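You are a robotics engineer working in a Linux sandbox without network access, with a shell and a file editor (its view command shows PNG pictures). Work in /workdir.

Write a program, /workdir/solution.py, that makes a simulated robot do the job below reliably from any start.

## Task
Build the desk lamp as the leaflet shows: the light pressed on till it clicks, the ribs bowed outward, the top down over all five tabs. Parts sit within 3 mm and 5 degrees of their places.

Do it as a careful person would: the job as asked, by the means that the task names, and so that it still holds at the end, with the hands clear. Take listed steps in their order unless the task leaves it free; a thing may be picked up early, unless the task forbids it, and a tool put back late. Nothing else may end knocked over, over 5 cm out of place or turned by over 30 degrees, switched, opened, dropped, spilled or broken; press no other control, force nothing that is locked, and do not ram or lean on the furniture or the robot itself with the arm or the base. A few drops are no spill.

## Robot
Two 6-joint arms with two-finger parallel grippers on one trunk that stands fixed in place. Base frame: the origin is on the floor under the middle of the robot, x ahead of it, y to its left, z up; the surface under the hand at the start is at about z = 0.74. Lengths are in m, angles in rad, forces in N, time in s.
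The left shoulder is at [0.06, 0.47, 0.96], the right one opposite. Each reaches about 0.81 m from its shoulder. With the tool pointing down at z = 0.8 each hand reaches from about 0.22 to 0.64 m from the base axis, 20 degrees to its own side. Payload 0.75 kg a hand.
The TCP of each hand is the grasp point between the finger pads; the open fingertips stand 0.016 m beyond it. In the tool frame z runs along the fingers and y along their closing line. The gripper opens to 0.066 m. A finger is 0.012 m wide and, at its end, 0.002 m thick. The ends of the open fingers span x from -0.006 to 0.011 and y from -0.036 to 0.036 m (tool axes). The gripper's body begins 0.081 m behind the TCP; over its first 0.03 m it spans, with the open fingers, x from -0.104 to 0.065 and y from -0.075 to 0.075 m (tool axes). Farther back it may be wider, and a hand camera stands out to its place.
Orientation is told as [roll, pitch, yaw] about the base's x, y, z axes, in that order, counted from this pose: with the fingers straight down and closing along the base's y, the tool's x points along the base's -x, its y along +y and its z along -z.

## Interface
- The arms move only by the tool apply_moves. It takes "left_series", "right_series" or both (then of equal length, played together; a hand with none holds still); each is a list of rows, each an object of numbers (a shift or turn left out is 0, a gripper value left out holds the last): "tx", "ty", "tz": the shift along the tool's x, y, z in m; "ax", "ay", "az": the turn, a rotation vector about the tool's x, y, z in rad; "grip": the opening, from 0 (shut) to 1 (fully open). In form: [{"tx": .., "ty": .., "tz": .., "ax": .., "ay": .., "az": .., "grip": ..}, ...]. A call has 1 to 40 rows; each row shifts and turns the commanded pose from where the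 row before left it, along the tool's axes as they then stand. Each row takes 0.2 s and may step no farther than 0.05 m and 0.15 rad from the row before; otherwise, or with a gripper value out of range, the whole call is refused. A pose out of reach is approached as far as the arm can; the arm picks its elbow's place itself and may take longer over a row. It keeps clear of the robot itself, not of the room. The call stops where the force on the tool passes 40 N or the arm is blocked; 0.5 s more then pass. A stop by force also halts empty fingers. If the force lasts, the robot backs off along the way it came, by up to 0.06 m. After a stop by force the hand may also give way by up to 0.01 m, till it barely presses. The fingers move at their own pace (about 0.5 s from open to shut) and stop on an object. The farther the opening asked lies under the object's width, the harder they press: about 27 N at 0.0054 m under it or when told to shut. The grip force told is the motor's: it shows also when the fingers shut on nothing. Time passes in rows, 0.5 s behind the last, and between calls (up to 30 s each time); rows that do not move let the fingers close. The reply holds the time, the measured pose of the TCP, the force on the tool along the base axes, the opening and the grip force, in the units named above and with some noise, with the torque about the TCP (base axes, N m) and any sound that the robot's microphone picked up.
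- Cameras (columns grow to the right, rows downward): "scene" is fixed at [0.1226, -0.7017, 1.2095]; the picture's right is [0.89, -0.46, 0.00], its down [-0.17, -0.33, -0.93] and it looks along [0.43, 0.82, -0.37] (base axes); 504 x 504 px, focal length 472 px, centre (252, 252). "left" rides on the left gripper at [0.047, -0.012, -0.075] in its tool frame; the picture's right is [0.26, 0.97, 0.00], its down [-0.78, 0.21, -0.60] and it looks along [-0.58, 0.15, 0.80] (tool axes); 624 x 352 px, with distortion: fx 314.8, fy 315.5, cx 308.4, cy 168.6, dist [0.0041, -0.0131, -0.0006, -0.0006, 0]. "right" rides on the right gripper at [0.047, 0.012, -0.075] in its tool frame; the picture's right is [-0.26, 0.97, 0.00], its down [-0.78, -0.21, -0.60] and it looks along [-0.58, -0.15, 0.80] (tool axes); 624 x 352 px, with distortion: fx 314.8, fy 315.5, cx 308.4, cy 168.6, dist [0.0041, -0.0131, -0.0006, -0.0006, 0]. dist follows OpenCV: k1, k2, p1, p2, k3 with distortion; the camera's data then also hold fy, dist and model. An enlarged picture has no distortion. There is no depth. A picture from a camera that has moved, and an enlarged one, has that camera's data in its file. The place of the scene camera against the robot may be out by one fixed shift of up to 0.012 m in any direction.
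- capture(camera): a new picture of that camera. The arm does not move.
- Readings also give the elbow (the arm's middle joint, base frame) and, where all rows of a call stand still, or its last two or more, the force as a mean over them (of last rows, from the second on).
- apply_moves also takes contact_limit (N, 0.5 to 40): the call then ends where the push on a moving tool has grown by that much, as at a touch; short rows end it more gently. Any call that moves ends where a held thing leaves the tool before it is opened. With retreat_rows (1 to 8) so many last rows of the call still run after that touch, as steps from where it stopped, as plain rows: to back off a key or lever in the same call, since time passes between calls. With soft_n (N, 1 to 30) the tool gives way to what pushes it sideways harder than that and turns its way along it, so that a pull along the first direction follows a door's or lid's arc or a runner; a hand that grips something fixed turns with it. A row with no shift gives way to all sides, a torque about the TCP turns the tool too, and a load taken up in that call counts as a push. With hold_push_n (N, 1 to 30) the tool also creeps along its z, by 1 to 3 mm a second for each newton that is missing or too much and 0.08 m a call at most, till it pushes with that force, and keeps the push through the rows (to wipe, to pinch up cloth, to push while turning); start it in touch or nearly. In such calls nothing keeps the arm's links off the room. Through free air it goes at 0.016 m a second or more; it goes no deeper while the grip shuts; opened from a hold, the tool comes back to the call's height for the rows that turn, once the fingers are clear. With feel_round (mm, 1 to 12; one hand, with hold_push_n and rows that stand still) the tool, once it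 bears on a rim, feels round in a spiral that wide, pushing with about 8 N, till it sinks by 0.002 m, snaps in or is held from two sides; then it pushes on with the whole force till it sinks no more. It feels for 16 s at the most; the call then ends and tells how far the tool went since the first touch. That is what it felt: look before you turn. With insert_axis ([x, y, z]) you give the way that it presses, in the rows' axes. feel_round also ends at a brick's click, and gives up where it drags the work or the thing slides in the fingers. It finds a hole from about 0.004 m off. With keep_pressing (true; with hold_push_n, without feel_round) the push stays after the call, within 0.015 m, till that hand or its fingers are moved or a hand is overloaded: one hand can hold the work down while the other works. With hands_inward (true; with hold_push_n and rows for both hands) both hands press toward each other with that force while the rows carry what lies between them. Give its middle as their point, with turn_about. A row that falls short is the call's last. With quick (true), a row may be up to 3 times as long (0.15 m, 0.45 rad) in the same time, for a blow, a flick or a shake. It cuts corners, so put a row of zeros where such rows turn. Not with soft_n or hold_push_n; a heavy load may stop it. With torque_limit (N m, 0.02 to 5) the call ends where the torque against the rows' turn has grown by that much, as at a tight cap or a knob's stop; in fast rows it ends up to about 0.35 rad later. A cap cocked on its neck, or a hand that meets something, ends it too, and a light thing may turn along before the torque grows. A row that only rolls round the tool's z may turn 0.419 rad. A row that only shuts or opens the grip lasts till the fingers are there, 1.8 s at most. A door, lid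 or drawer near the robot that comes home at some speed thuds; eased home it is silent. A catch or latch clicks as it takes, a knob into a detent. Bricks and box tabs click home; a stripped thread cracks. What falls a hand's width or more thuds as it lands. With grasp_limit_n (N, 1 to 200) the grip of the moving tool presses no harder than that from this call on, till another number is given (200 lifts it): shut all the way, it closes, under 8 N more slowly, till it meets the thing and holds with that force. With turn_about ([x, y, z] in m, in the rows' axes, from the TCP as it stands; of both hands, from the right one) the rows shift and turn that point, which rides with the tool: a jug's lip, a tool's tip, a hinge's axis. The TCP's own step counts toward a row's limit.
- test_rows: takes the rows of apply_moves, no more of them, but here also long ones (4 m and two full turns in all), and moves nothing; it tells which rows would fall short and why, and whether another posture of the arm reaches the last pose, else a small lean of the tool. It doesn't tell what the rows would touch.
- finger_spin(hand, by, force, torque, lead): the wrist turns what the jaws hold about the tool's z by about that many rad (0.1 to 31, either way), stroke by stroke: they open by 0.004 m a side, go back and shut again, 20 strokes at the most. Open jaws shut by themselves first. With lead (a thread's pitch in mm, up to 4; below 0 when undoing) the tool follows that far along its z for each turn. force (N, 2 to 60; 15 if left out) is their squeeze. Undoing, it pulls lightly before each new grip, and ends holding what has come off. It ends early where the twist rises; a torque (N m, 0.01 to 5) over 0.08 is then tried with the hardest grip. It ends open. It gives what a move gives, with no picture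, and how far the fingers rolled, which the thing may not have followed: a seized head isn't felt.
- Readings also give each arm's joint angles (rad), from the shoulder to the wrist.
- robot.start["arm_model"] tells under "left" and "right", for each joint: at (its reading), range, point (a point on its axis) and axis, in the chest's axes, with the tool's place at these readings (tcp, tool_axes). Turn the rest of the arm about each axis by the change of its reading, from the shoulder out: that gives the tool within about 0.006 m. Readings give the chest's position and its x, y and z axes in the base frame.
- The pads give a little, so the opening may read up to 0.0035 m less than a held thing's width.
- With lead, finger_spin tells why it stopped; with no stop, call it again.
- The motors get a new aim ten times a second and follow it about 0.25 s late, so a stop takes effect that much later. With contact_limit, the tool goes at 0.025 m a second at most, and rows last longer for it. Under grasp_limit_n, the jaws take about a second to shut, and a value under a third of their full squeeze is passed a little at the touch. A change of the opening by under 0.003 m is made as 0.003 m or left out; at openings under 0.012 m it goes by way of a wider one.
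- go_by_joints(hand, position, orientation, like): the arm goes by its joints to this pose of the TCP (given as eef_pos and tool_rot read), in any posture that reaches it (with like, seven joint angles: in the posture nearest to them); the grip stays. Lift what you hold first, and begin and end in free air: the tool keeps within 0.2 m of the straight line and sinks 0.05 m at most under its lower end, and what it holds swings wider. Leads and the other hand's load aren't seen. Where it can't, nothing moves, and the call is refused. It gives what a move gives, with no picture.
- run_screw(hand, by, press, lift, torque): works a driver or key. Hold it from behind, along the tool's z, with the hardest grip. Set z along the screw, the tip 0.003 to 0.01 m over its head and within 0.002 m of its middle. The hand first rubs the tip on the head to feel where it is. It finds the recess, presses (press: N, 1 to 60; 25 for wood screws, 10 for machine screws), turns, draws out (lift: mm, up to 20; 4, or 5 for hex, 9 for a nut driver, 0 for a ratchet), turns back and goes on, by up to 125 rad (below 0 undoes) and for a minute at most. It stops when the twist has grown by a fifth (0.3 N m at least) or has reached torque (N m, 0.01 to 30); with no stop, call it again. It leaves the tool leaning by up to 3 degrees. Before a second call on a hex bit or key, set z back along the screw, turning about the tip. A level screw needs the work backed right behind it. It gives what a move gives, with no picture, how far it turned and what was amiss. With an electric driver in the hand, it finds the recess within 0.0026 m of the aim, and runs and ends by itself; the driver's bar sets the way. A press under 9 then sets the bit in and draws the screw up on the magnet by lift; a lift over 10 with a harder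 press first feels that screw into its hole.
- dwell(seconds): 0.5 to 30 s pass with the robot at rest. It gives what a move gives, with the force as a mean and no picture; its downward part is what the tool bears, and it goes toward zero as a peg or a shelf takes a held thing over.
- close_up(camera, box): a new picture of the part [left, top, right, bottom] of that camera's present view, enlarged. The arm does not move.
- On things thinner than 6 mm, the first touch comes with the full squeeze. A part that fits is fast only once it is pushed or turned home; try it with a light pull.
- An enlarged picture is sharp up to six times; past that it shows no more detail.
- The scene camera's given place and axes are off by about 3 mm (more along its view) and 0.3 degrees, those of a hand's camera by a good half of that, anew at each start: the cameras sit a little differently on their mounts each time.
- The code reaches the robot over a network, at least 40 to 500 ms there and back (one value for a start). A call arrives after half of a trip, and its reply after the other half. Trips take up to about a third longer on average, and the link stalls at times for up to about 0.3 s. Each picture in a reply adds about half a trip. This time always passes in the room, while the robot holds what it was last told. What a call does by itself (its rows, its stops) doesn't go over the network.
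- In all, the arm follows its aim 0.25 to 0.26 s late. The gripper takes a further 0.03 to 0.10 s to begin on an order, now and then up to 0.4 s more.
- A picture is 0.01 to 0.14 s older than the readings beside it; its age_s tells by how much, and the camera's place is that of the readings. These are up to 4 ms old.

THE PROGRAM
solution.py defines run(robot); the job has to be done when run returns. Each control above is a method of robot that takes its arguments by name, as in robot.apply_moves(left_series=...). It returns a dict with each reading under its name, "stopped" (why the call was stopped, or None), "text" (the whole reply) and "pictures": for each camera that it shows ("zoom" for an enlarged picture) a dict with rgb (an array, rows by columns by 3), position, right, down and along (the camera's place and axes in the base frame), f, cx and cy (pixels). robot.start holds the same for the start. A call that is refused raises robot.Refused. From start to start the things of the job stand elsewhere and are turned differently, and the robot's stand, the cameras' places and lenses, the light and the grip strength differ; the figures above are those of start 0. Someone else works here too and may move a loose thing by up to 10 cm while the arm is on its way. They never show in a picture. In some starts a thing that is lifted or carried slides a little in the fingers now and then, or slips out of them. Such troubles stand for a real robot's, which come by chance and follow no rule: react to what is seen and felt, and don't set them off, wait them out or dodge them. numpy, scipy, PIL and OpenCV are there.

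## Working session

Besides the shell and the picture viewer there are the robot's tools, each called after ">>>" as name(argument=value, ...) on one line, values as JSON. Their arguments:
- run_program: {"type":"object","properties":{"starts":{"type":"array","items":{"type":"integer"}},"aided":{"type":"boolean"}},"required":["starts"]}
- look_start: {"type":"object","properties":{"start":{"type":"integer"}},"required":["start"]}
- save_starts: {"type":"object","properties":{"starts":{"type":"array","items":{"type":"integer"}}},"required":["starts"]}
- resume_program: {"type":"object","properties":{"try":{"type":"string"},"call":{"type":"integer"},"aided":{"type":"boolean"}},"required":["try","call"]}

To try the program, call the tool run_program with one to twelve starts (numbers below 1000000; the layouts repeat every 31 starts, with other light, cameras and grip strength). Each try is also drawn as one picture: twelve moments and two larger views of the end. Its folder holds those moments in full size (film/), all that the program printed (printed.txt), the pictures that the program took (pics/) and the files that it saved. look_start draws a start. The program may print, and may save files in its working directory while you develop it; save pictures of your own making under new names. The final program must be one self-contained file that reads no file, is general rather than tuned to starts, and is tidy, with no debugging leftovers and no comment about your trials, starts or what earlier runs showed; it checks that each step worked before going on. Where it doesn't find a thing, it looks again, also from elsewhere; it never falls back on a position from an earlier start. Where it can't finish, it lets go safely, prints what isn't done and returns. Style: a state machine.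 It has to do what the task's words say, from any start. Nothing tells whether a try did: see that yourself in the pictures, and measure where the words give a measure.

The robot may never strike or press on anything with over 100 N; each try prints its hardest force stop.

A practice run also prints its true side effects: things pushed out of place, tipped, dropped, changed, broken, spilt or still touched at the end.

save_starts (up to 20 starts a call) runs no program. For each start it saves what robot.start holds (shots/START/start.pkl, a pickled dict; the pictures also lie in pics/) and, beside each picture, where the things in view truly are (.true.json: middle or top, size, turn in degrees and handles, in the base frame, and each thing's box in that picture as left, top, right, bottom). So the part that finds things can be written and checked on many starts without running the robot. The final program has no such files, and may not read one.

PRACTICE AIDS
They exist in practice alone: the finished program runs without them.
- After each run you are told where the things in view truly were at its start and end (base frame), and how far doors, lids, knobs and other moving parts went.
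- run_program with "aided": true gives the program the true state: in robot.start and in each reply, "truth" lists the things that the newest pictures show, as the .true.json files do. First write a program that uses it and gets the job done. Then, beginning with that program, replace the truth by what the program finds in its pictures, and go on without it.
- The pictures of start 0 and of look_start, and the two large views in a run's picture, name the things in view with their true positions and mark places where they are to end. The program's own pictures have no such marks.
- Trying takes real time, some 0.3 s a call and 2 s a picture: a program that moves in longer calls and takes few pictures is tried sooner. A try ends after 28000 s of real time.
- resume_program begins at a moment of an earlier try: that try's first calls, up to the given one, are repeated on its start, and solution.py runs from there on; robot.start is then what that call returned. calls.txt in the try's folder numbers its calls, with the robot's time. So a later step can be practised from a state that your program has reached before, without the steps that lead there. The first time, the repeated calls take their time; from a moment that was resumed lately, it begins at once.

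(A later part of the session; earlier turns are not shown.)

View /workdir/my/m1.png

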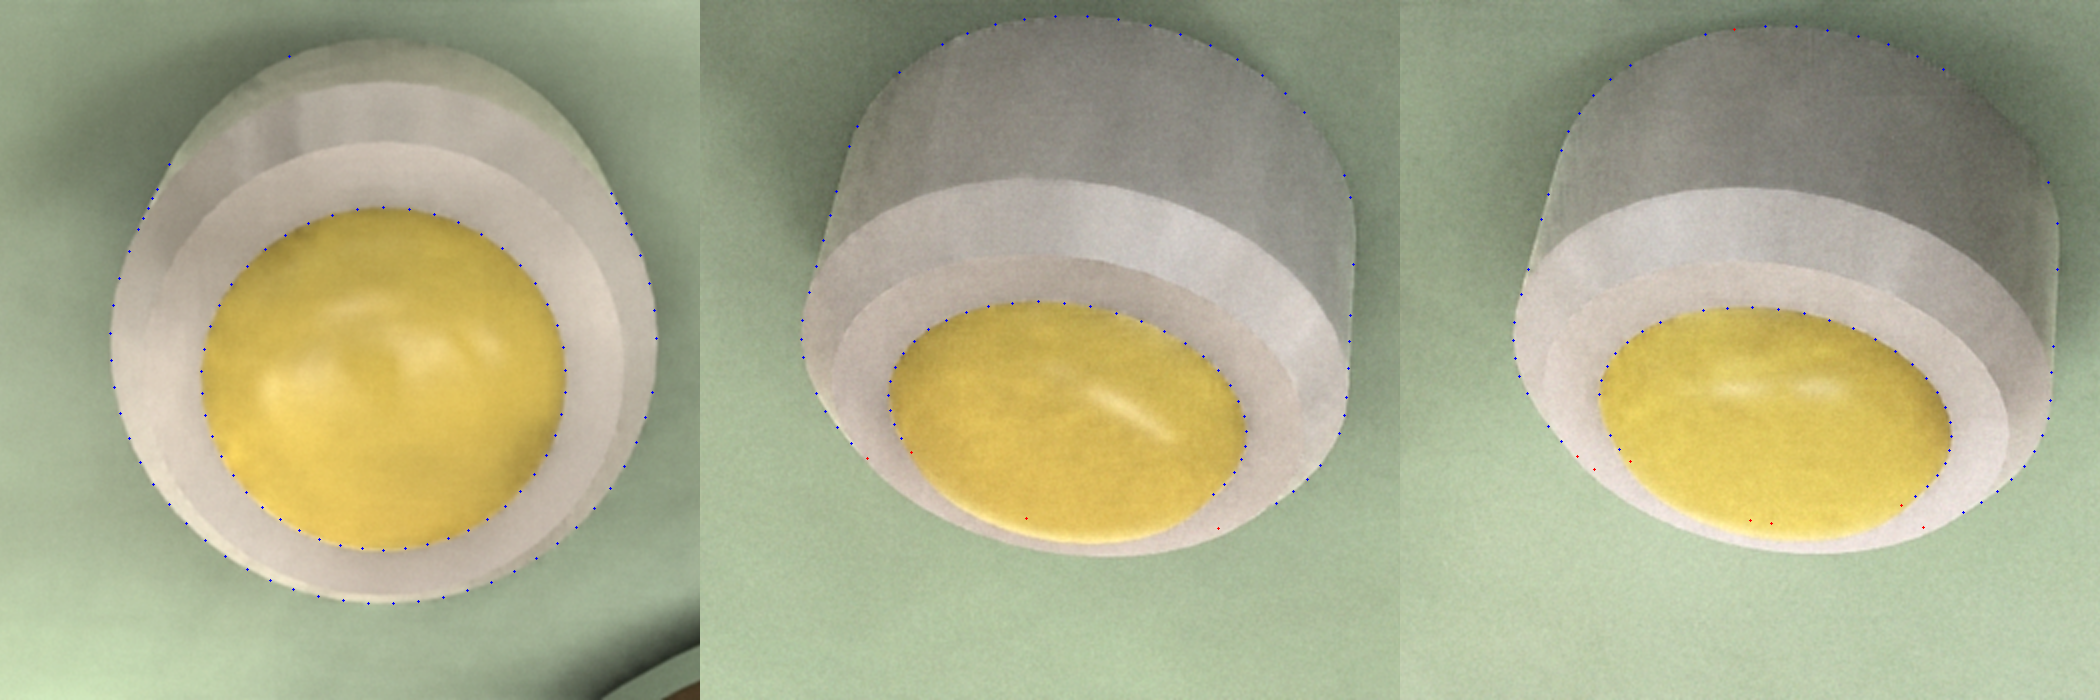

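```bash
cd /workdir && wc -l dev/p*.py dev/harness.py && cat dev/p1_core.py
```

```text
  180 dev/p1_core.py
  319 dev/p2_vision.py
  207 dev/p3_arm.py
  174 dev/p4_plan.py
  328 dev/p5_job.py
   64 dev/harness.py
 1272 total
import cv2
import numpy as np
from scipy import ndimage
from scipy.optimize import least_squares
from scipy.spatial.transform import Rotation

MM = 0.001
DEG = np.pi / 180
UP = np.array([0.0, 0.0, 1.0])
DOWNWARD = np.diag([-1.0, 1.0, -1.0])
TABLE = 0.74


class Trouble(Exception):
    """A step did not work out; the state machine decides whether to try it again."""


# ---------------------------------------------------------------- poses

def rot(vector):
    return cv2.Rodrigues(np.asarray(vector, float))[0]


def rot_x(a):
    c, s = np.cos(a), np.sin(a)
    return np.array([[1, 0, 0], [0, c, -s], [0, s, c]])


def rot_y(a):
    c, s = np.cos(a), np.sin(a)
    return np.array([[c, 0, s], [0, 1, 0], [-s, 0, c]])


def rot_z(a):
    c, s = np.cos(a), np.sin(a)
    return np.array([[c, -s, 0], [s, c, 0], [0, 0, 1]])


def rotvec(R):
    axis = np.array([R[2, 1] - R[1, 2], R[0, 2] - R[2, 0], R[1, 0] - R[0, 1]]) / 2
    cosine, sine = (np.trace(R) - 1) / 2, np.sqrt(axis @ axis)
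    if cosine < -0.9:
        return Rotation.from_matrix(R).as_rotvec()
    return axis * (np.arctan2(sine, cosine) / sine if sine > 1e-9 else 1.0)


def pose(R=None, p=(0, 0, 0)):
    T = np.eye(4)
    if R is not None:
        T[:3, :3] = R
    T[:3, 3] = p
    return T


def flat_pose(x, y, z, yaw=0.0):
    return pose(rot_z(yaw), (x, y, z))


def inverse(T):
    return pose(T[:3, :3].T, -T[:3, :3].T @ T[:3, 3])


def carry(T, points):
    return np.asarray(points, float) @ T[:3, :3].T + T[:3, 3]


def motion(x):
    """The pose for a shift x[:3] and a rotation vector x[3:]."""
    return pose(rot(x[3:]), x[:3])


def difference(A, B):
    """Shift and rotation vector that lead from A to B, in A's axes."""
    D = inverse(A) @ B
    return np.r_[D[:3, 3], rotvec(D[:3, :3])]


def shifted(T, by):
    return pose(T[:3, :3], T[:3, 3] + by)


def yaw_of(T):
    return np.arctan2(T[1, 0], T[0, 0])


def tilt_of(T):
    return np.arccos(np.clip(abs(T[2, 2]), 0, 1))


def wrap(angle, period=2 * np.pi):
    return (angle + period / 2) % period - period / 2


def norm(v):
    return np.linalg.norm(v, axis=-1)


def unit(v):
    return v / np.maximum(norm(v), 1e-12)[..., None]


def tool_axes(yaw, lean=0.0):
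    """Fingers down with the camera looking along yaw; lean swings the fingers that way too."""
    return rot_z(yaw) @ rot_y(-lean) @ DOWNWARD


def between(A, B, step=0.02, turn=0.1):
    """Evenly spaced poses from A (left out) to B."""
    v, d = rotvec(A[:3, :3].T @ B[:3, :3]), B[:3, 3] - A[:3, 3]
    n = max(1, int(np.ceil(max(norm(d) / step, norm(v) / turn))))
    return [pose(A[:3, :3] @ rot(v * k / n), A[:3, 3] + d * k / n) for k in range(1, n + 1)]


def camera_pose(data):
    u, _, v = np.linalg.svd(np.c_[data["right"], data["down"], data["along"]])
    return pose(u @ v, data["position"])


# ---------------------------------------------------------------- arm geometry

SHOULDER = {"left": np.array([0.06, 0.47, 0.96]), "right": np.array([0.06, -0.47, 0.96])}
JOINT_SIGNS = {"left": np.array([-1, 1, 1, -1, 1, -1]), "right": np.ones(6)}
UPPER_ARM = np.array([0.06, 0.0, 0.3])
FOREARM, HAND = 0.3, 0.2
WRIST_REACH = 0.595
JOINT_LOW = np.array([-3.0, -1.75, 0.1, -2.97, -1.75, -2.97])
JOINT_HIGH = np.array([3.0, 1.18, 3.0, 2.97, 2.14, 2.97])


def forward(shoulder, q):
    upper = rot_z(q[0]) @ rot_y(q[1])
    fore = upper @ rot_y(q[2])
    hand = fore @ rot_z(q[3]) @ rot_y(q[4]) @ rot_z(q[5])
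    return pose(hand, shoulder + upper @ UPPER_ARM + fore[:, 2] * FOREARM + hand[:, 2] * HAND)


def backward(shoulder, T, near=None):
    """Joint angles for a tool pose, elbow up; a wrist beyond reach gives the stretched arm.
    The wrist is bent downward, or else the way that comes nearer to the given angles."""
    w = T[:3, 3] - T[:3, 2] * HAND - shoulder
    length, kink = norm(UPPER_ARM), np.arctan2(UPPER_ARM[0], UPPER_ARM[2])
    bend = np.arccos(np.clip((w @ w - length ** 2 - FOREARM ** 2) / (2 * length * FOREARM), -1, 1))
    rise = np.arctan2(FOREARM * np.sin(bend), length + FOREARM * np.cos(bend))
    q = [np.arctan2(w[1], w[0]), np.arctan2(np.hypot(w[0], w[1]), w[2]) - rise - kink, bend + kink]
    R = (rot_z(q[0]) @ rot_y(q[1] + q[2])).T @ T[:3, :3]
    q = np.array(q + [np.arctan2(R[1, 2], R[0, 2]), np.arccos(np.clip(R[2, 2], -1, 1)), np.arctan2(R[2, 1], -R[2, 0])])
    return flipped(q) if near is not None and np.cos(q[3] - near[3]) < 0 else q


def flipped(q):
    """The same tool pose with the wrist bent the other way."""
    return np.r_[q[:3], wrap(q[3] + np.pi), -q[4], wrap(q[5] + np.pi)]


def levers(q):
    """How far the weight beyond shoulder, elbow and wrist hangs out, as a measure of their load."""
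    upper = UPPER_ARM[0] * np.cos(q[1]) + UPPER_ARM[2] * np.sin(q[1])
    fore = FOREARM * np.sin(q[1] + q[2])
    hand = 0.4 * HAND * (np.sin(q[1] + q[2]) * np.cos(q[4]) + np.cos(q[1] + q[2]) * np.sin(q[4]) * np.cos(q[3]))
    return np.array([0.0, upper + 0.7 * (fore + hand), fore + hand, 0.0, hand, 0.0])


def reaches(side, *poses, spare=0.0, flip=False):
    """Whether the arm can follow these poses, one close after the other, in one posture."""
    q = None
    for T in poses:
        if norm(T[:3, 3] - T[:3, 2] * HAND - SHOULDER[side]) > WRIST_REACH - spare:
            return False
        before, q = q, backward(SHOULDER[side], T, q)
        if before is None and flip:
            q = flipped(q)
        jumps = before is not None and abs(q - before).max() > 1.0
        if jumps or abs(q[4]) < 0.2 or (q < JOINT_LOW).any() or (q > JOINT_HIGH).any():
            return False
    return True


def bearing(side, point):
    """The direction from a shoulder to a point."""
    return np.arctan2(point[1] - SHOULDER[side][1], point[0] - SHOULDER[side][0])
```

```bash
cd /workdir && cat dev/p2_vision.py
```

```text
from p1_core import *  # DBG


# ---------------------------------------------------------------- pictures

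OTHER, MAT, WALNUT, PLYWOOD, ORANGE, YELLOW, WHITE, DARK, OUTSIDE = range(9)
REDNESS, YELLOWNESS, PALENESS = (1.0, -0.5, -0.5), (0.5, 0.5, -1.0), (0.3, -1.0, 0.7)


def grow(mask, by):
    return cv2.distanceTransform((~mask).astype(np.uint8), cv2.DIST_L2, 3) <= by


def mat_colour(rgb):
    """The colour of the green mat, which serves as the grey card; None if little of it shows."""
    pixels = rgb[::3, ::3].reshape(-1, 3)
    green = (pixels[:, 1] > 1.02 * pixels[:, 0]) & (pixels[:, 1] > 1.1 * pixels[:, 2]) & (pixels[:, 1] > 90)
    return np.median(pixels[green], axis=0) if green.mean() > 0.15 else None


class View:
    """A picture with its camera's pose and its pixels sorted into colour classes."""

    def __init__(self, data, camera, mat):
        self.pose = camera
        self.focal = np.array([data["f"], data.get("fy", data["f"])])
        self.centre = np.array([data["cx"], data["cy"]])
        self.dist = data.get("dist", np.zeros(5))
        self.colour = (data["rgb"].astype(np.float32) + 4) / np.float32(mat + 4)
        self.size = np.array(self.colour.shape[1::-1])
        smooth = cv2.GaussianBlur(self.colour, (0, 0), 1.0)
        u, v = np.log(smooth[..., 0] / smooth[..., 1]), np.log(smooth[..., 2] / smooth[..., 1])
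        w, light = u + 0.45 * v, smooth.max(axis=2)
        self.labels = np.select(
            [(light < 0.34) & (u < 0.3), (abs(u - 0.02) < 0.09) & (abs(v) < 0.065), (v < -0.24) & (w < 0.09),
             (v < -0.49) & (u > 0.42), (v < -0.55), w > 0.28, (u > 0.21) & (v < -0.12),
             (v > 0.05) & (u > 0.05) & (u < 0.22) & (light > 0.6)],
            [DARK, MAT, YELLOW, ORANGE, YELLOW, WALNUT, PLYWOOD, WHITE], OTHER).astype(np.uint8)
        thick = ~grow(self.labels != DARK, 0.02 * data["f"])
        self.hidden = grow(thick, 0.035 * data["f"]) & grow(self.labels == DARK, 0.008 * data["f"])

    def pixels(self, points):
        """Pixel places of points given in the camera's frame."""
        depth = np.maximum(points[..., 2], 1e-3)
        x, y = np.clip(points[..., 0] / depth, -3, 3), np.clip(points[..., 1] / depth, -3, 3)
        k1, k2, p1, p2, _ = self.dist
        r2 = np.minimum(x * x + y * y, 1.6)
        gain = 1 + r2 * (k1 + r2 * k2)
        bent = np.stack([x * gain + 2 * p1 * x * y + p2 * (r2 + 2 * x * x),
                         y * gain + 2 * p2 * x * y + p1 * (r2 + 2 * y * y)], axis=-1)
        return bent * self.focal + self.centre

    def project(self, points):
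        return self.pixels(carry(inverse(self.pose), points))

    def read(self, image, uv, outside):
        inside = ((uv >= 0) & (uv < self.size)).all(axis=-1)
        index = np.clip(uv, 0, self.size - 1).astype(int)
        return np.where(inside, image[index[..., 1], index[..., 0]], outside)

    def classes(self, points):
        return self.read(self.labels, self.project(points), OUTSIDE)

    def cover(self, bodies, margin=1.5 * MM):
        """The pixels behind the fingers and behind these convex bodies (sets of corner points)."""
        mask = self.hidden.astype(np.uint8)
        for corners in bodies:
            hull = cv2.convexHull(np.round(self.project(corners)).astype(np.int32))
            width = 2 * margin * self.focal[0] / norm(corners.mean(axis=0) - self.pose[:3, 3])
            cv2.fillConvexPoly(mask, hull, 1)
            cv2.polylines(mask, [hull], True, 1, int(width) + 1)
        return mask.astype(bool)


# ---------------------------------------------------------------- models of the parts

def ring(radius, z=0.0, count=16):
    a = np.arange(count) * 2 * np.pi / count
    return np.c_[radius * np.cos(a), radius * np.sin(a), np.full(count, z)] * MM


def rectangle(x0, x1, y0, y1, z=0.0):
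    return np.array([[x0, y0, z], [x1, y0, z], [x1, y1, z], [x0, y1, z]]) * MM


def along_outline(corners, spacing):
    """Points along a closed outline, with the direction of the side that each lies on."""
    points, tangents = [], []
    for a, b in zip(corners, np.roll(corners, -1, axis=0)):
        n = max(1, round(norm(b - a) / spacing))
        points += [a + (b - a) * (k + 0.5) / n for k in range(n)]
        tangents += [unit(b - a)] * n
    return np.array(points), np.array(tangents)


def edge_rows(points, tangents, one, other, channel, always=False):
    """Edge samples: place, direction, the normals of the two faces that meet, colour weights, and
    whether the edge shows always or only where it is part of the silhouette."""
    parts = [np.broadcast_to(x, points.shape) for x in (points, tangents, one, other, channel)]
    return np.c_[np.hstack(parts), np.full(len(points), float(always))]


def solid_edges(corners, depth, channel, spacing=3 * MM, bottom=True):
    """The edges of a flat outline (counter-clockwise) that is drawn down by depth."""
    points, tangents = along_outline(corners, spacing)
    outward = np.cross(tangents, UP)
    rows = [edge_rows(points, tangents, outward, UP, channel)]
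    if bottom:
        rows.append(edge_rows(points - UP * depth, tangents, outward, -UP, channel))
    sides = np.cross(unit(np.roll(corners, -1, axis=0) - corners), UP)
    for drop in np.arange(0.7 * spacing, depth - 0.5 * spacing, spacing):
        rows.append(edge_rows(corners - UP * drop, UP, sides, np.roll(sides, 1, axis=0), channel))
    return np.vstack(rows)


def marking_edges(corners, channel, spacing=2 * MM):
    """The edges of a patch on a face; the channel is higher inside than around it."""
    points, tangents = along_outline(corners, spacing)
    outward = np.cross(tangents, UP)
    return edge_rows(points, tangents, outward, outward, channel, always=True)


def placed_edges(rows, T):
    turned = [rows[:, k:k + 3] @ T[:3, :3].T for k in (3, 6, 9)]
    return np.hstack([carry(T, rows[:, :3])] + turned + [rows[:, 12:]])


def slot_edges(inner, outer, width):
    rows = marking_edges(rectangle(inner, outer, -width / 2, width / 2), np.negative(REDNESS))
    return np.vstack([placed_edges(rows, flat_pose(0, 0, 0, k * FIFTH)) for k in range(5)])


def slot_points(*radii):
    return np.vstack([ring(r, 0, 5) for r in radii])


def spread_over(poses, points):
    return np.einsum("nij,kj->nki", poses[:, :3, :3], points) + poses[:, None, :3, 3]


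class Probes:
    """Points of a part and around it, each with what its colour class counts for."""

    def __init__(self, *groups):
        self.points = np.vstack([points for points, *_ in groups])
        tables = []
        for points, weight, wanted, covering in groups:
            table = np.full(OUTSIDE + 1, -1.0)
            table[[DARK, OUTSIDE, *covering]] = 0
            table[list(wanted)] = 1
            tables.append(np.tile(table * weight / len(points), (len(points), 1)))
        self.table = np.vstack(tables) / sum(weight for _, weight, *_ in groups)

    def score(self, view, poses):
        return self.table[np.arange(len(self.points)), view.classes(spread_over(poses, self.points))].sum(axis=1)


class Part:
    def __init__(self, name, level, radius, height, colour, probes, edges, period=0.0, slots=None):
        self.name = name
        self.level = TABLE + level * MM      # height of its origin when it stands on the table
        self.radius, self.height = radius * MM, height * MM
        self.colour, self.probes, self.edges = colour, probes, edges
        self.period, self.slots = period, slots    # the turn after which it looks the same; points in its slots


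FIFTH = 2 * np.pi / 5
SLOT_RADIUS = 48 * MM
RIB_BODY, RIB_TAB, RIB_TOP = 115.5 * MM, 15.5 * MM, 127.5 * MM
RIB_PITCH = 46 * MM
UPRIGHT = pose(rot_x(np.pi / 2))


def rib_outline():
    t = np.linspace(0, 1, 13)
    bow = np.c_[15 - 7 * t + 16.4 * np.sin(np.pi * t ** 0.7), 115.5 * t]
    top = [(2, 115.5), (2, 124.5), (0, 127.5), (-8, 127.5), (-10, 124.5), (-10, 115.5), (-16, 115.5)]
    foot = [(-16, 0), (-12, 0), (-12, -14.5), (-11, -15.5), (11, -15.5), (12, -14.5), (12, 0)]
    outline = np.vstack([bow, top, foot])
    return np.c_[outline, np.full(len(outline), 2.0)] * MM


RIB_EDGES = placed_edges(solid_edges(rib_outline(), 4 * MM, REDNESS), UPRIGHT)
RIB_CORNERS = carry(UPRIGHT, np.vstack([rib_outline(), rib_outline() - 4 * MM * UP]))
RIB_FACE = np.array([(x, 0, z) for x, z in ((-8, 30), (18, 30), (-8, 65), (18, 65), (-8, 100), (8, 100), (-4, 121))]) * MM
RIB_SEATS = [flat_pose(0, k * RIB_PITCH, 0) for k in range(-2, 3)]
STANDING = (PLYWOOD, ORANGE, OTHER)

BASE = Part("base", 25, 72, 33, (WALNUT,),
            Probes((ring(65, 0, 24), 3, (WALNUT,), STANDING), (ring(87, -12, 24), 3, (MAT,), STANDING),
                   (ring(4, 8, 6), 1, (YELLOW, ORANGE, WHITE), (PLYWOOD, OTHER))),
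            np.vstack([solid_edges(ring(72, 0, 120), 0, REDNESS, bottom=False), slot_edges(36.2, 60.3, 3.9)]),
            FIFTH, slot_points(39, 45, 51, 57))
TOP = Part("top", 6, 60, 26, (WALNUT,),
           Probes((ring(55, 0, 24), 3, (WALNUT,), STANDING), (ring(67, -3, 24), 3, (MAT,), STANDING),
                  (ring(4, 12, 6), 1, (WALNUT,), ())),
           np.vstack([solid_edges(ring(60, 0, 120), 6 * MM, REDNESS), slot_edges(37.8, 50.5, 4.45)]),
           FIFTH, slot_points(40, 44, 48))
PUCK = Part("light", 0, 24.5, 27, (YELLOW,),
            Probes((ring(10, 26, 8), 2, (YELLOW,), ()), (ring(20, 23, 12), 1, (WHITE,), (OTHER,)),
                   (ring(37, 12, 12), 1, (MAT,), STANDING + (WALNUT,))),
            np.vstack([marking_edges(ring(16, 24, 48), YELLOWNESS),
                       solid_edges(ring(24.5, 20, 60), 20 * MM, PALENESS)]))
TUBE = Part("tube", 0, 28, 111, (ORANGE,),
            Probes((np.vstack([ring(23, 111, 12), ring(22, 5, 12)]), 2, (ORANGE,), (WALNUT,)),
                   (np.vstack([ring(35, 111, 16), ring(35, 0, 16)]), 2, (MAT,), STANDING + (WALNUT, WHITE))),
            solid_edges(ring(28, 111, 72), 111 * MM, REDNESS))


def block_with(seats):
    """The slotted block with ribs in these seats; its x axis points the way of their bows."""
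    groups = [(along_outline(rectangle(-24, 24, -109, 109), 16 * MM)[0], 1, (WALNUT,), STANDING),
              (along_outline(rectangle(-41, 41, -126, 126, -10), 16 * MM)[0], 1, (MAT,), STANDING)]
    groups += [(carry(RIB_SEATS[k], RIB_FACE), 0.2, (PLYWOOD,), (OTHER, ORANGE)) for k in seats]
    edges = [solid_edges(rectangle(-30, 30, -115, 115), 20 * MM, REDNESS)]
    edges += [placed_edges(RIB_EDGES, RIB_SEATS[k]) for k in seats]
    return Part("block", 20, 119, 148 if seats else 20, (WALNUT, PLYWOOD), Probes(*groups), np.vstack(edges),
                2 * np.pi if seats else np.pi)


# ---------------------------------------------------------------- finding and measuring

def grid_poses(xs, ys, z, yaws=(0.0,)):
    x, y, yaw = (a.ravel() for a in np.meshgrid(xs, ys, yaws))
    poses = np.tile(np.eye(4), (len(x), 1, 1))
    poses[:, 0, 0] = poses[:, 1, 1] = np.cos(yaw)
    poses[:, 0, 1], poses[:, 1, 0] = -np.sin(yaw), np.sin(yaw)
    poses[:, :3, 3] = np.c_[x, y, np.full(len(x), z)]
    return poses


def best_pose(view, probes, poses):
    """The best-scoring pose; of several that score alike, the middle one."""
    scores = np.concatenate([probes.score(view, poses[k:k + 4000]) for k in range(0, len(poses), 4000)])
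    best = poses[scores.argmax()]
    alike = poses[(scores > scores.max() - 0.02) & (norm(poses[:, :3, 3] - best[:3, 3]) < 0.015)]
    alike = alike[alike[:, :3, 0] @ best[:3, 0] > 0.98]
    return flat_pose(*alike[:, :3, 3].mean(axis=0), yaw_of(alike.mean(axis=0))), scores.max()


def spot(view, part, near=(0.47, 0.15), span=(0.3, 0.62), level=None):
    """Where the part most likely stands upright in this view, and how well it matches (1 at best)."""
    level = part.level if level is None else level
    step = min(part.radius / 6, 8 * MM)
    cells = grid_poses(*(c + np.arange(-s, s + step / 2, step) for c, s in zip(near, span)), level)
    likely = grow(np.isin(view.labels, part.colour), 0.03 * view.focal[0])
    cells = cells[view.read(likely, view.project(cells[:, :3, 3] + UP * 0.01), False)]
    if not len(cells):
        return None, -1.0
    coarse, fine = [0.0], np.zeros(1)
    if part.period and part.slots is None:
        coarse, fine = np.arange(0, part.period, 0.12), np.arange(-4, 5) * 0.02
    T, _ = best_pose(view, part.probes, np.vstack([cells @ flat_pose(0, 0, 0, yaw) for yaw in coarse]))
    shifts = np.linspace(-step, step, 9)
    T, score = best_pose(view, part.probes, grid_poses(T[0, 3] + shifts, T[1, 3] + shifts, level, yaw_of(T) + fine))
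    if part.slots is not None:
        shifts = np.arange(-4, 5) * MM
        poses = grid_poses(T[0, 3] + shifts, T[1, 3] + shifts, level, np.arange(0, part.period, 0.025))
        redness = cv2.GaussianBlur(view.colour @ np.float32(REDNESS), (0, 0), 1.0)
        redness[view.hidden] = usual = np.median(view.read(redness, view.project(carry(T, ring(45))), 0.3))
        T = poses[view.read(redness, view.project(spread_over(poses, part.slots)), usual).sum(axis=1).argmin()]
    return T, score


def find_edges(view, rows, T, reach, hidden):
    """Seeks the model's visible edges across their direction, up to reach pixels off.
    Returns the samples found, their normals and places in the picture, and how many were sought."""
    eye = inverse(T)[:3, 3] - rows[:, :3]
    one, other = (eye * rows[:, 6:9]).sum(axis=1), (eye * rows[:, 9:12]).sum(axis=1)
    shown = (one * other < 0) | (rows[:, 15] > 0)
    rows, outward = rows[shown], (abs(other)[:, None] * rows[:, 6:9] + abs(one)[:, None] * rows[:, 9:12])[shown]
    outward[rows[:, 15] > 0] = rows[rows[:, 15] > 0, 6:9]
    uv = view.pixels(carry(T, rows[:, :3]))
    normals = unit(view.pixels(carry(T, rows[:, :3] + 1e-4 * rows[:, 3:6])) - uv)[:, ::-1] * (1, -1)
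    normals *= np.sign(((view.pixels(carry(T, rows[:, :3] + 1e-4 * unit(outward))) - uv) * normals).sum(axis=1))[:, None]
    blur = max(0.8, view.focal[0] / 1200)
    steps = np.arange(-reach - 2 * blur, reach + 2 * blur + 0.01, 0.5)
    lines = uv[:, None] + steps[:, None] * normals[:, None]
    free = ~view.read(hidden, lines[:, abs(steps) <= 3], True).any(axis=1)
    rows, uv, normals, lines = rows[free], uv[free], normals[free], lines[free]
    if not len(rows):
        return rows, normals, uv, 0
    grid = np.float32(lines - 0.5)
    profiles = cv2.remap(view.colour, grid[..., 0], grid[..., 1], cv2.INTER_LINEAR, borderMode=cv2.BORDER_REPLICATE)
    slopes = -ndimage.gaussian_filter1d((profiles * rows[:, None, 12:15]).sum(axis=2), 2 * blur, order=1, mode="nearest")
    slopes *= 2 * blur * ~view.read(hidden, lines, True)
    peak = (slopes * np.exp(-0.5 * (steps / (1.5 * reach)) ** 2) * (abs(steps) <= reach)).argmax(axis=1)
    a, b, c = (slopes[np.arange(len(peak)), np.clip(peak + k, 0, len(steps) - 1)] for k in (-1, 0, 1))
    offsets = steps[peak] + 0.25 * (a - c) / np.minimum(a - 2 * b + c, -1e-9)
    found = (b > 0.012) & (b >= a) & (b >= c)
    return rows[found], normals[found], (uv + offsets[:, None] * normals)[found], len(rows)


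def fit(view, rows, guess, spread, reach=4 * MM, bodies=(), start=None):
    """Fits an edge model's pose. spread is how far it may lie from guess, as shifts and turns in
    its own axes. Returns the pose, the share of its visible edges that match, and their number."""
    hidden = view.cover(bodies)
    prior = inverse(view.pose) @ guess
    T = prior if start is None else inverse(view.pose) @ start
    scale = view.focal[0] / norm(carry(T, rows[:, :3].mean(axis=0)))
    noise = max(0.7, 0.2 * MM * scale)
    reach = max(reach * scale, 3 * noise)
    for reach in np.r_[reach, np.geomspace(reach, 3 * noise, 5)]:
        found, normals, places, sought = find_edges(view, rows, T, reach, hidden)
        if len(found) < 8:
            return guess, 0.0, 0

        def misses(pose_):
            return ((view.pixels(carry(pose_, found[:, :3])) - places) * normals).sum(axis=1)

        for width in np.geomspace(reach, max(reach / 4, noise), 4):
            miss = misses(T)
            slopes = np.stack([(misses(T @ motion(d)) - miss) * 1e5 for d in np.eye(6) * 1e-5], axis=1)
            weights = 1 / (1 + (miss / width) ** 2) / noise
            system = np.vstack([slopes * weights[:, None], np.diag(1 / np.asarray(spread))])
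            T = T @ motion(-np.linalg.lstsq(system, np.r_[miss * weights, difference(prior, T) / spread], rcond=None)[0])
    matched = int((abs(misses(T)) < 1.5 * noise).sum())
    view.debug = getattr(view, "debug", []) + [(places, misses(T), view.pixels(carry(T, found[:, :3])), found, normals)]  # DBG
    return view.pose @ T, matched / sought, matched
```

```bash
cd /workdir && cat dev/p3_arm.py
```

```text
from p2_vision import *  # DBG


# ---------------------------------------------------------------- the arms

class Calibration:
    """Where the hands truly are at given joint readings. Each arm's zero errors, its give under
    load and its camera's seat are learnt from pictures of the lamp base, which lies level."""

    SPREAD = np.r_[np.full(6, 0.03), np.full(3, 0.03), np.full(3, 1.2 * MM), np.full(3, 0.003)]
    NOISE = np.r_[np.full(3, 0.7 * MM), np.full(3, 0.004)]

    def __init__(self, mounts):
        self.mounts = mounts
        self.values = {side: np.zeros(len(self.SPREAD)) for side in mounts}
        self.places, self.sightings = [], []

    def error(self, side, q):
        error = self.values[side][:6].copy()
        error[[1, 2, 4]] += self.values[side][6:9] * levers(q)[[1, 2, 4]]
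        return error

    def tool(self, side, q):
        return forward(SHOULDER[side], q + self.error(side, q))

    def camera(self, side, q):
        return self.tool(side, q) @ self.mounts[side] @ motion(self.values[side][9:])

    def joints(self, side, T, near=None):
        """The joint readings at which the tool truly stands at T."""
        q = backward(SHOULDER[side], T, near)
        return q - self.error(side, q - self.error(side, q))

    def base_moved(self):
        if self.places and self.places[-1] is not None:
            self.places.append(None)

    def learn(self, side, q, seen):
        """Takes in the base's pose as this arm's camera saw it; returns its pose on the table."""
        base = self.camera(side, q) @ seen
        if not self.places or self.places[-1] is None:
            self.places[-1:] = [np.r_[base[:2, 3], yaw_of(base)]]
        turns = round((self.places[-1][2] - yaw_of(base)) / FIFTH)
        self.sightings.append((side, q, seen @ flat_pose(0, 0, 0, turns * FIFTH), len(self.places) - 1))
        n = len(self.SPREAD)

        def misses(x):
            self.values = {"left": x[:n], "right": x[n:2 * n]}
            self.places = list(x[2 * n:].reshape(-1, 3))
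            rows = [difference(self.place(k), self.camera(side_, q_) @ seen_) / self.NOISE
                    for side_, q_, seen_, k in self.sightings]
            return np.concatenate([x[:2 * n] / np.tile(self.SPREAD, 2)] + rows)

        start = np.concatenate([self.values["left"], self.values["right"]] + self.places)
        misses(least_squares(misses, start, x_scale=0.01, loss="soft_l1", f_scale=3.0, ftol=1e-3, max_nfev=8).x)
        self.misses = misses(np.concatenate([self.values["left"], self.values["right"]] + self.places))[2 * n:].reshape(-1, 6) * self.NOISE  # DBG
        return self.place(-1)

    def place(self, k):
        x, y, yaw = self.places[k]
        return flat_pose(x, y, BASE.level, yaw)


def read_pose(reply, side):
    return pose(Rotation.from_euler("xyz", reply[side + "_tool_rot"]).as_matrix() @ DOWNWARD, reply[side + "_eef_pos"])


def eased(n):
    """n fractions of a way that begin and end gently."""
    steps = np.minimum(1, np.minimum(np.arange(1, n + 1) / 2, np.arange(n, 0, -1) / 3))
    return np.cumsum(steps) / steps.sum()


class Arm:
    """Moves one hand to true poses, making up for the sag and the friction of its soft joints."""

    SAG = np.array([0.0, 0.05, 0.03, 0.0, 0.0, 0.0])
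    FRICTION = np.array([0.0045, 0.013, 0.0105, 0.005, 0.006, 0.008])
    SHAKE = (1.3, -1.15, 1.0, -0.85, 0.7, -0.55, 0.0)
    OPENING = 0.066

    def __init__(self, robot, side, calibration):
        self.robot, self.side, self.calibration = robot, side, calibration
        self.shoulder = SHOULDER[side]
        self.take(robot.start)
        self.command, self.goal = read_pose(robot.start, side), self.q
        self.trim, self.adrift = np.zeros(6), True
        self.lens = {key: value for key, value in robot.start["pictures"][side].items() if key != "rgb"}
        self.mat = np.array([165.0, 180.0, 146.0])

    def take(self, reply):
        self.reply = reply
        coarse = np.delete(reply[self.side + "_joint angles"], 2) * JOINT_SIGNS[self.side]
        self.q = backward(self.shoulder, read_pose(reply, self.side), coarse)
        self.width = reply[self.side + "_grip_width"]

    @property
    def tool(self):
        return self.calibration.tool(self.side, self.q)

    def aim(self, q):
        """The joint command that leaves the arm at q."""
        return q - self.SAG * levers(q) + self.trim

    def send(self, commands, opening=None, **options):
        """Plays joint commands, one for each row; returns why the call stopped, if it did."""
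        rows = []
        for command in commands:
            for target in between(self.command, forward(self.shoulder, command), 0.048, 0.145):
                rows.append(dict(zip(("tx", "ty", "tz", "ax", "ay", "az"), difference(self.command, target).tolist())))
                self.command = target
        if opening is not None:
            rows[0]["grip"] = min(1.0, opening / self.OPENING)
        return self.play(rows, **options)

    def play(self, rows, **options):
        for k in range(0, len(rows), 40):
            self.take(self.robot.apply_moves(**{self.side + "_series": rows[k:k + 40]}, **options))
            if self.reply["stopped"] or "hold_push_n" in options or "soft_n" in options:
                self.adrift, self.goal = True, self.q
                self.command = forward(self.shoulder, self.aim(self.q))
                return self.reply["stopped"]
        return None

    def swing(self, q):
        """Goes by the joints, through free air; the robot's command then agrees with the one kept here."""
        self.goal, command = q, self.aim(q)
        self.command = forward(self.shoulder, command)
        angles = Rotation.from_matrix(self.command[:3, :3] @ DOWNWARD).as_euler("xyz")
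        like = np.insert(command * JOINT_SIGNS[self.side], 2, 0.0)
        self.take(self.robot.go_by_joints(hand=self.side, position=self.command[:3, 3].tolist(),
                                          orientation=angles.tolist(), like=like.tolist()))
        self.adrift = bool(self.reply["stopped"])
        if self.adrift:
            raise Trouble(f"the {self.side} arm was stopped: {self.reply['stopped']}")

    def anchor(self):
        if self.adrift:
            self.swing(self.goal)

    @property
    def target(self):
        return self.calibration.tool(self.side, self.goal)

    def way(self, targets, speed):
        """Joint readings along straight lines through the targets; the hand never rolls through its stop."""
        way = [self.goal]
        for B in targets:
            A = self.calibration.tool(self.side, way[-1])
            turn = rotvec(B[:3, :3] @ A[:3, :3].T)
            middle = pose(rot(turn / 2) @ A[:3, :3], (A[:3, 3] + B[:3, 3]) / 2)
            rolls = [way[-1][5]] + [backward(self.shoulder, T, way[-1])[5] for T in (middle, B)]
            if abs(turn[2]) > 0.3 and abs(np.diff(rolls)).max() > np.pi:
                turn -= unit(turn) * 2 * np.pi
            for s in eased(int(max(norm(B[:3, 3] - A[:3, 3]) / (0.2 * speed), norm(turn) / 0.125)) + 3):
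                T = pose(rot(turn * s) @ A[:3, :3], A[:3, 3] + s * (B[:3, 3] - A[:3, 3]))
                way.append(self.calibration.joints(self.side, T, way[-1]))
        return np.array(way)

    def glide(self, *targets, speed=0.17, opening=None, **options):
        """Moves through the targets; returns why it stopped short, if it did."""
        way = self.way(targets, speed)
        drag = self.FRICTION * np.tanh(np.diff(way, axis=0) / 0.0003)
        commands = [self.aim(q) + d for q, d in zip(way[1:], drag)]
        self.goal = way[-1]
        return self.send(commands + [commands[-1], self.aim(self.goal)], opening, **options)

    def move(self, *targets, **options):
        stop = self.glide(*targets, **options)
        if stop:
            raise Trouble(f"the {self.side} arm was stopped: {stop}")

    def settle(self, T, within=1.0 * MM, tries=3):
        """Shakes the joints into the middle of their friction till the tool stands at T."""
        self.goal = self.calibration.joints(self.side, T, self.goal)
        for _ in range(tries):
            if self.send([self.aim(self.goal) + size * self.FRICTION for size in self.SHAKE]):
                raise Trouble(f"the {self.side} arm was stopped: {self.reply['stopped']}")
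            self.trim += 0.8 * np.clip(self.goal - self.q, -0.01, 0.01)
            miss = difference(T, self.tool)
            self.robot.note("   settle", self.side, miss[:3] / MM, miss[3:] / DEG, "trim", self.trim * 1000)  # DBG
            if norm(miss[:2]) < within and abs(miss[2]) < 2 * within and norm(miss[3:]) < 6 * within:
                break

    def grip(self, opening, force=None):
        options = {} if force is None else {"grasp_limit_n": force}
        self.play([{"grip": min(1.0, opening / self.OPENING)}], **options)
        return self.width

    def look(self, centre=None, radius=None):
        """A picture of the hand's camera: all of it, or enlarged around a ball."""
        if centre is None:
            data = self.robot.capture(camera=self.side)["pictures"][self.side]
        else:
            x, y, z = carry(inverse(self.calibration.camera(self.side, self.q)), centre)
            f, size = self.lens["f"], np.array([624, 352])
            half = np.clip(f * radius * norm([x, y, z]) / z ** 2, 30, 175) * size / size[1]
            middle = np.clip([self.lens["cx"] + f * x / z, self.lens["cy"] + f * y / z], half, size - half)
            box = np.r_[middle - half, middle + half].round().astype(int).tolist()
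            data = self.robot.close_up(camera=self.side, box=box)["pictures"]["zoom"]
        self.q = backward(self.shoulder, camera_pose(data) @ inverse(self.calibration.mounts[self.side]), self.q)
        mat = mat_colour(data["rgb"])
        self.mat = self.mat if mat is None else mat
        view = View(data, self.calibration.camera(self.side, self.q), self.mat)
        view.side, view.q = self.side, self.q
        self.robot.keep(view, data)  # DBG
        return view
```

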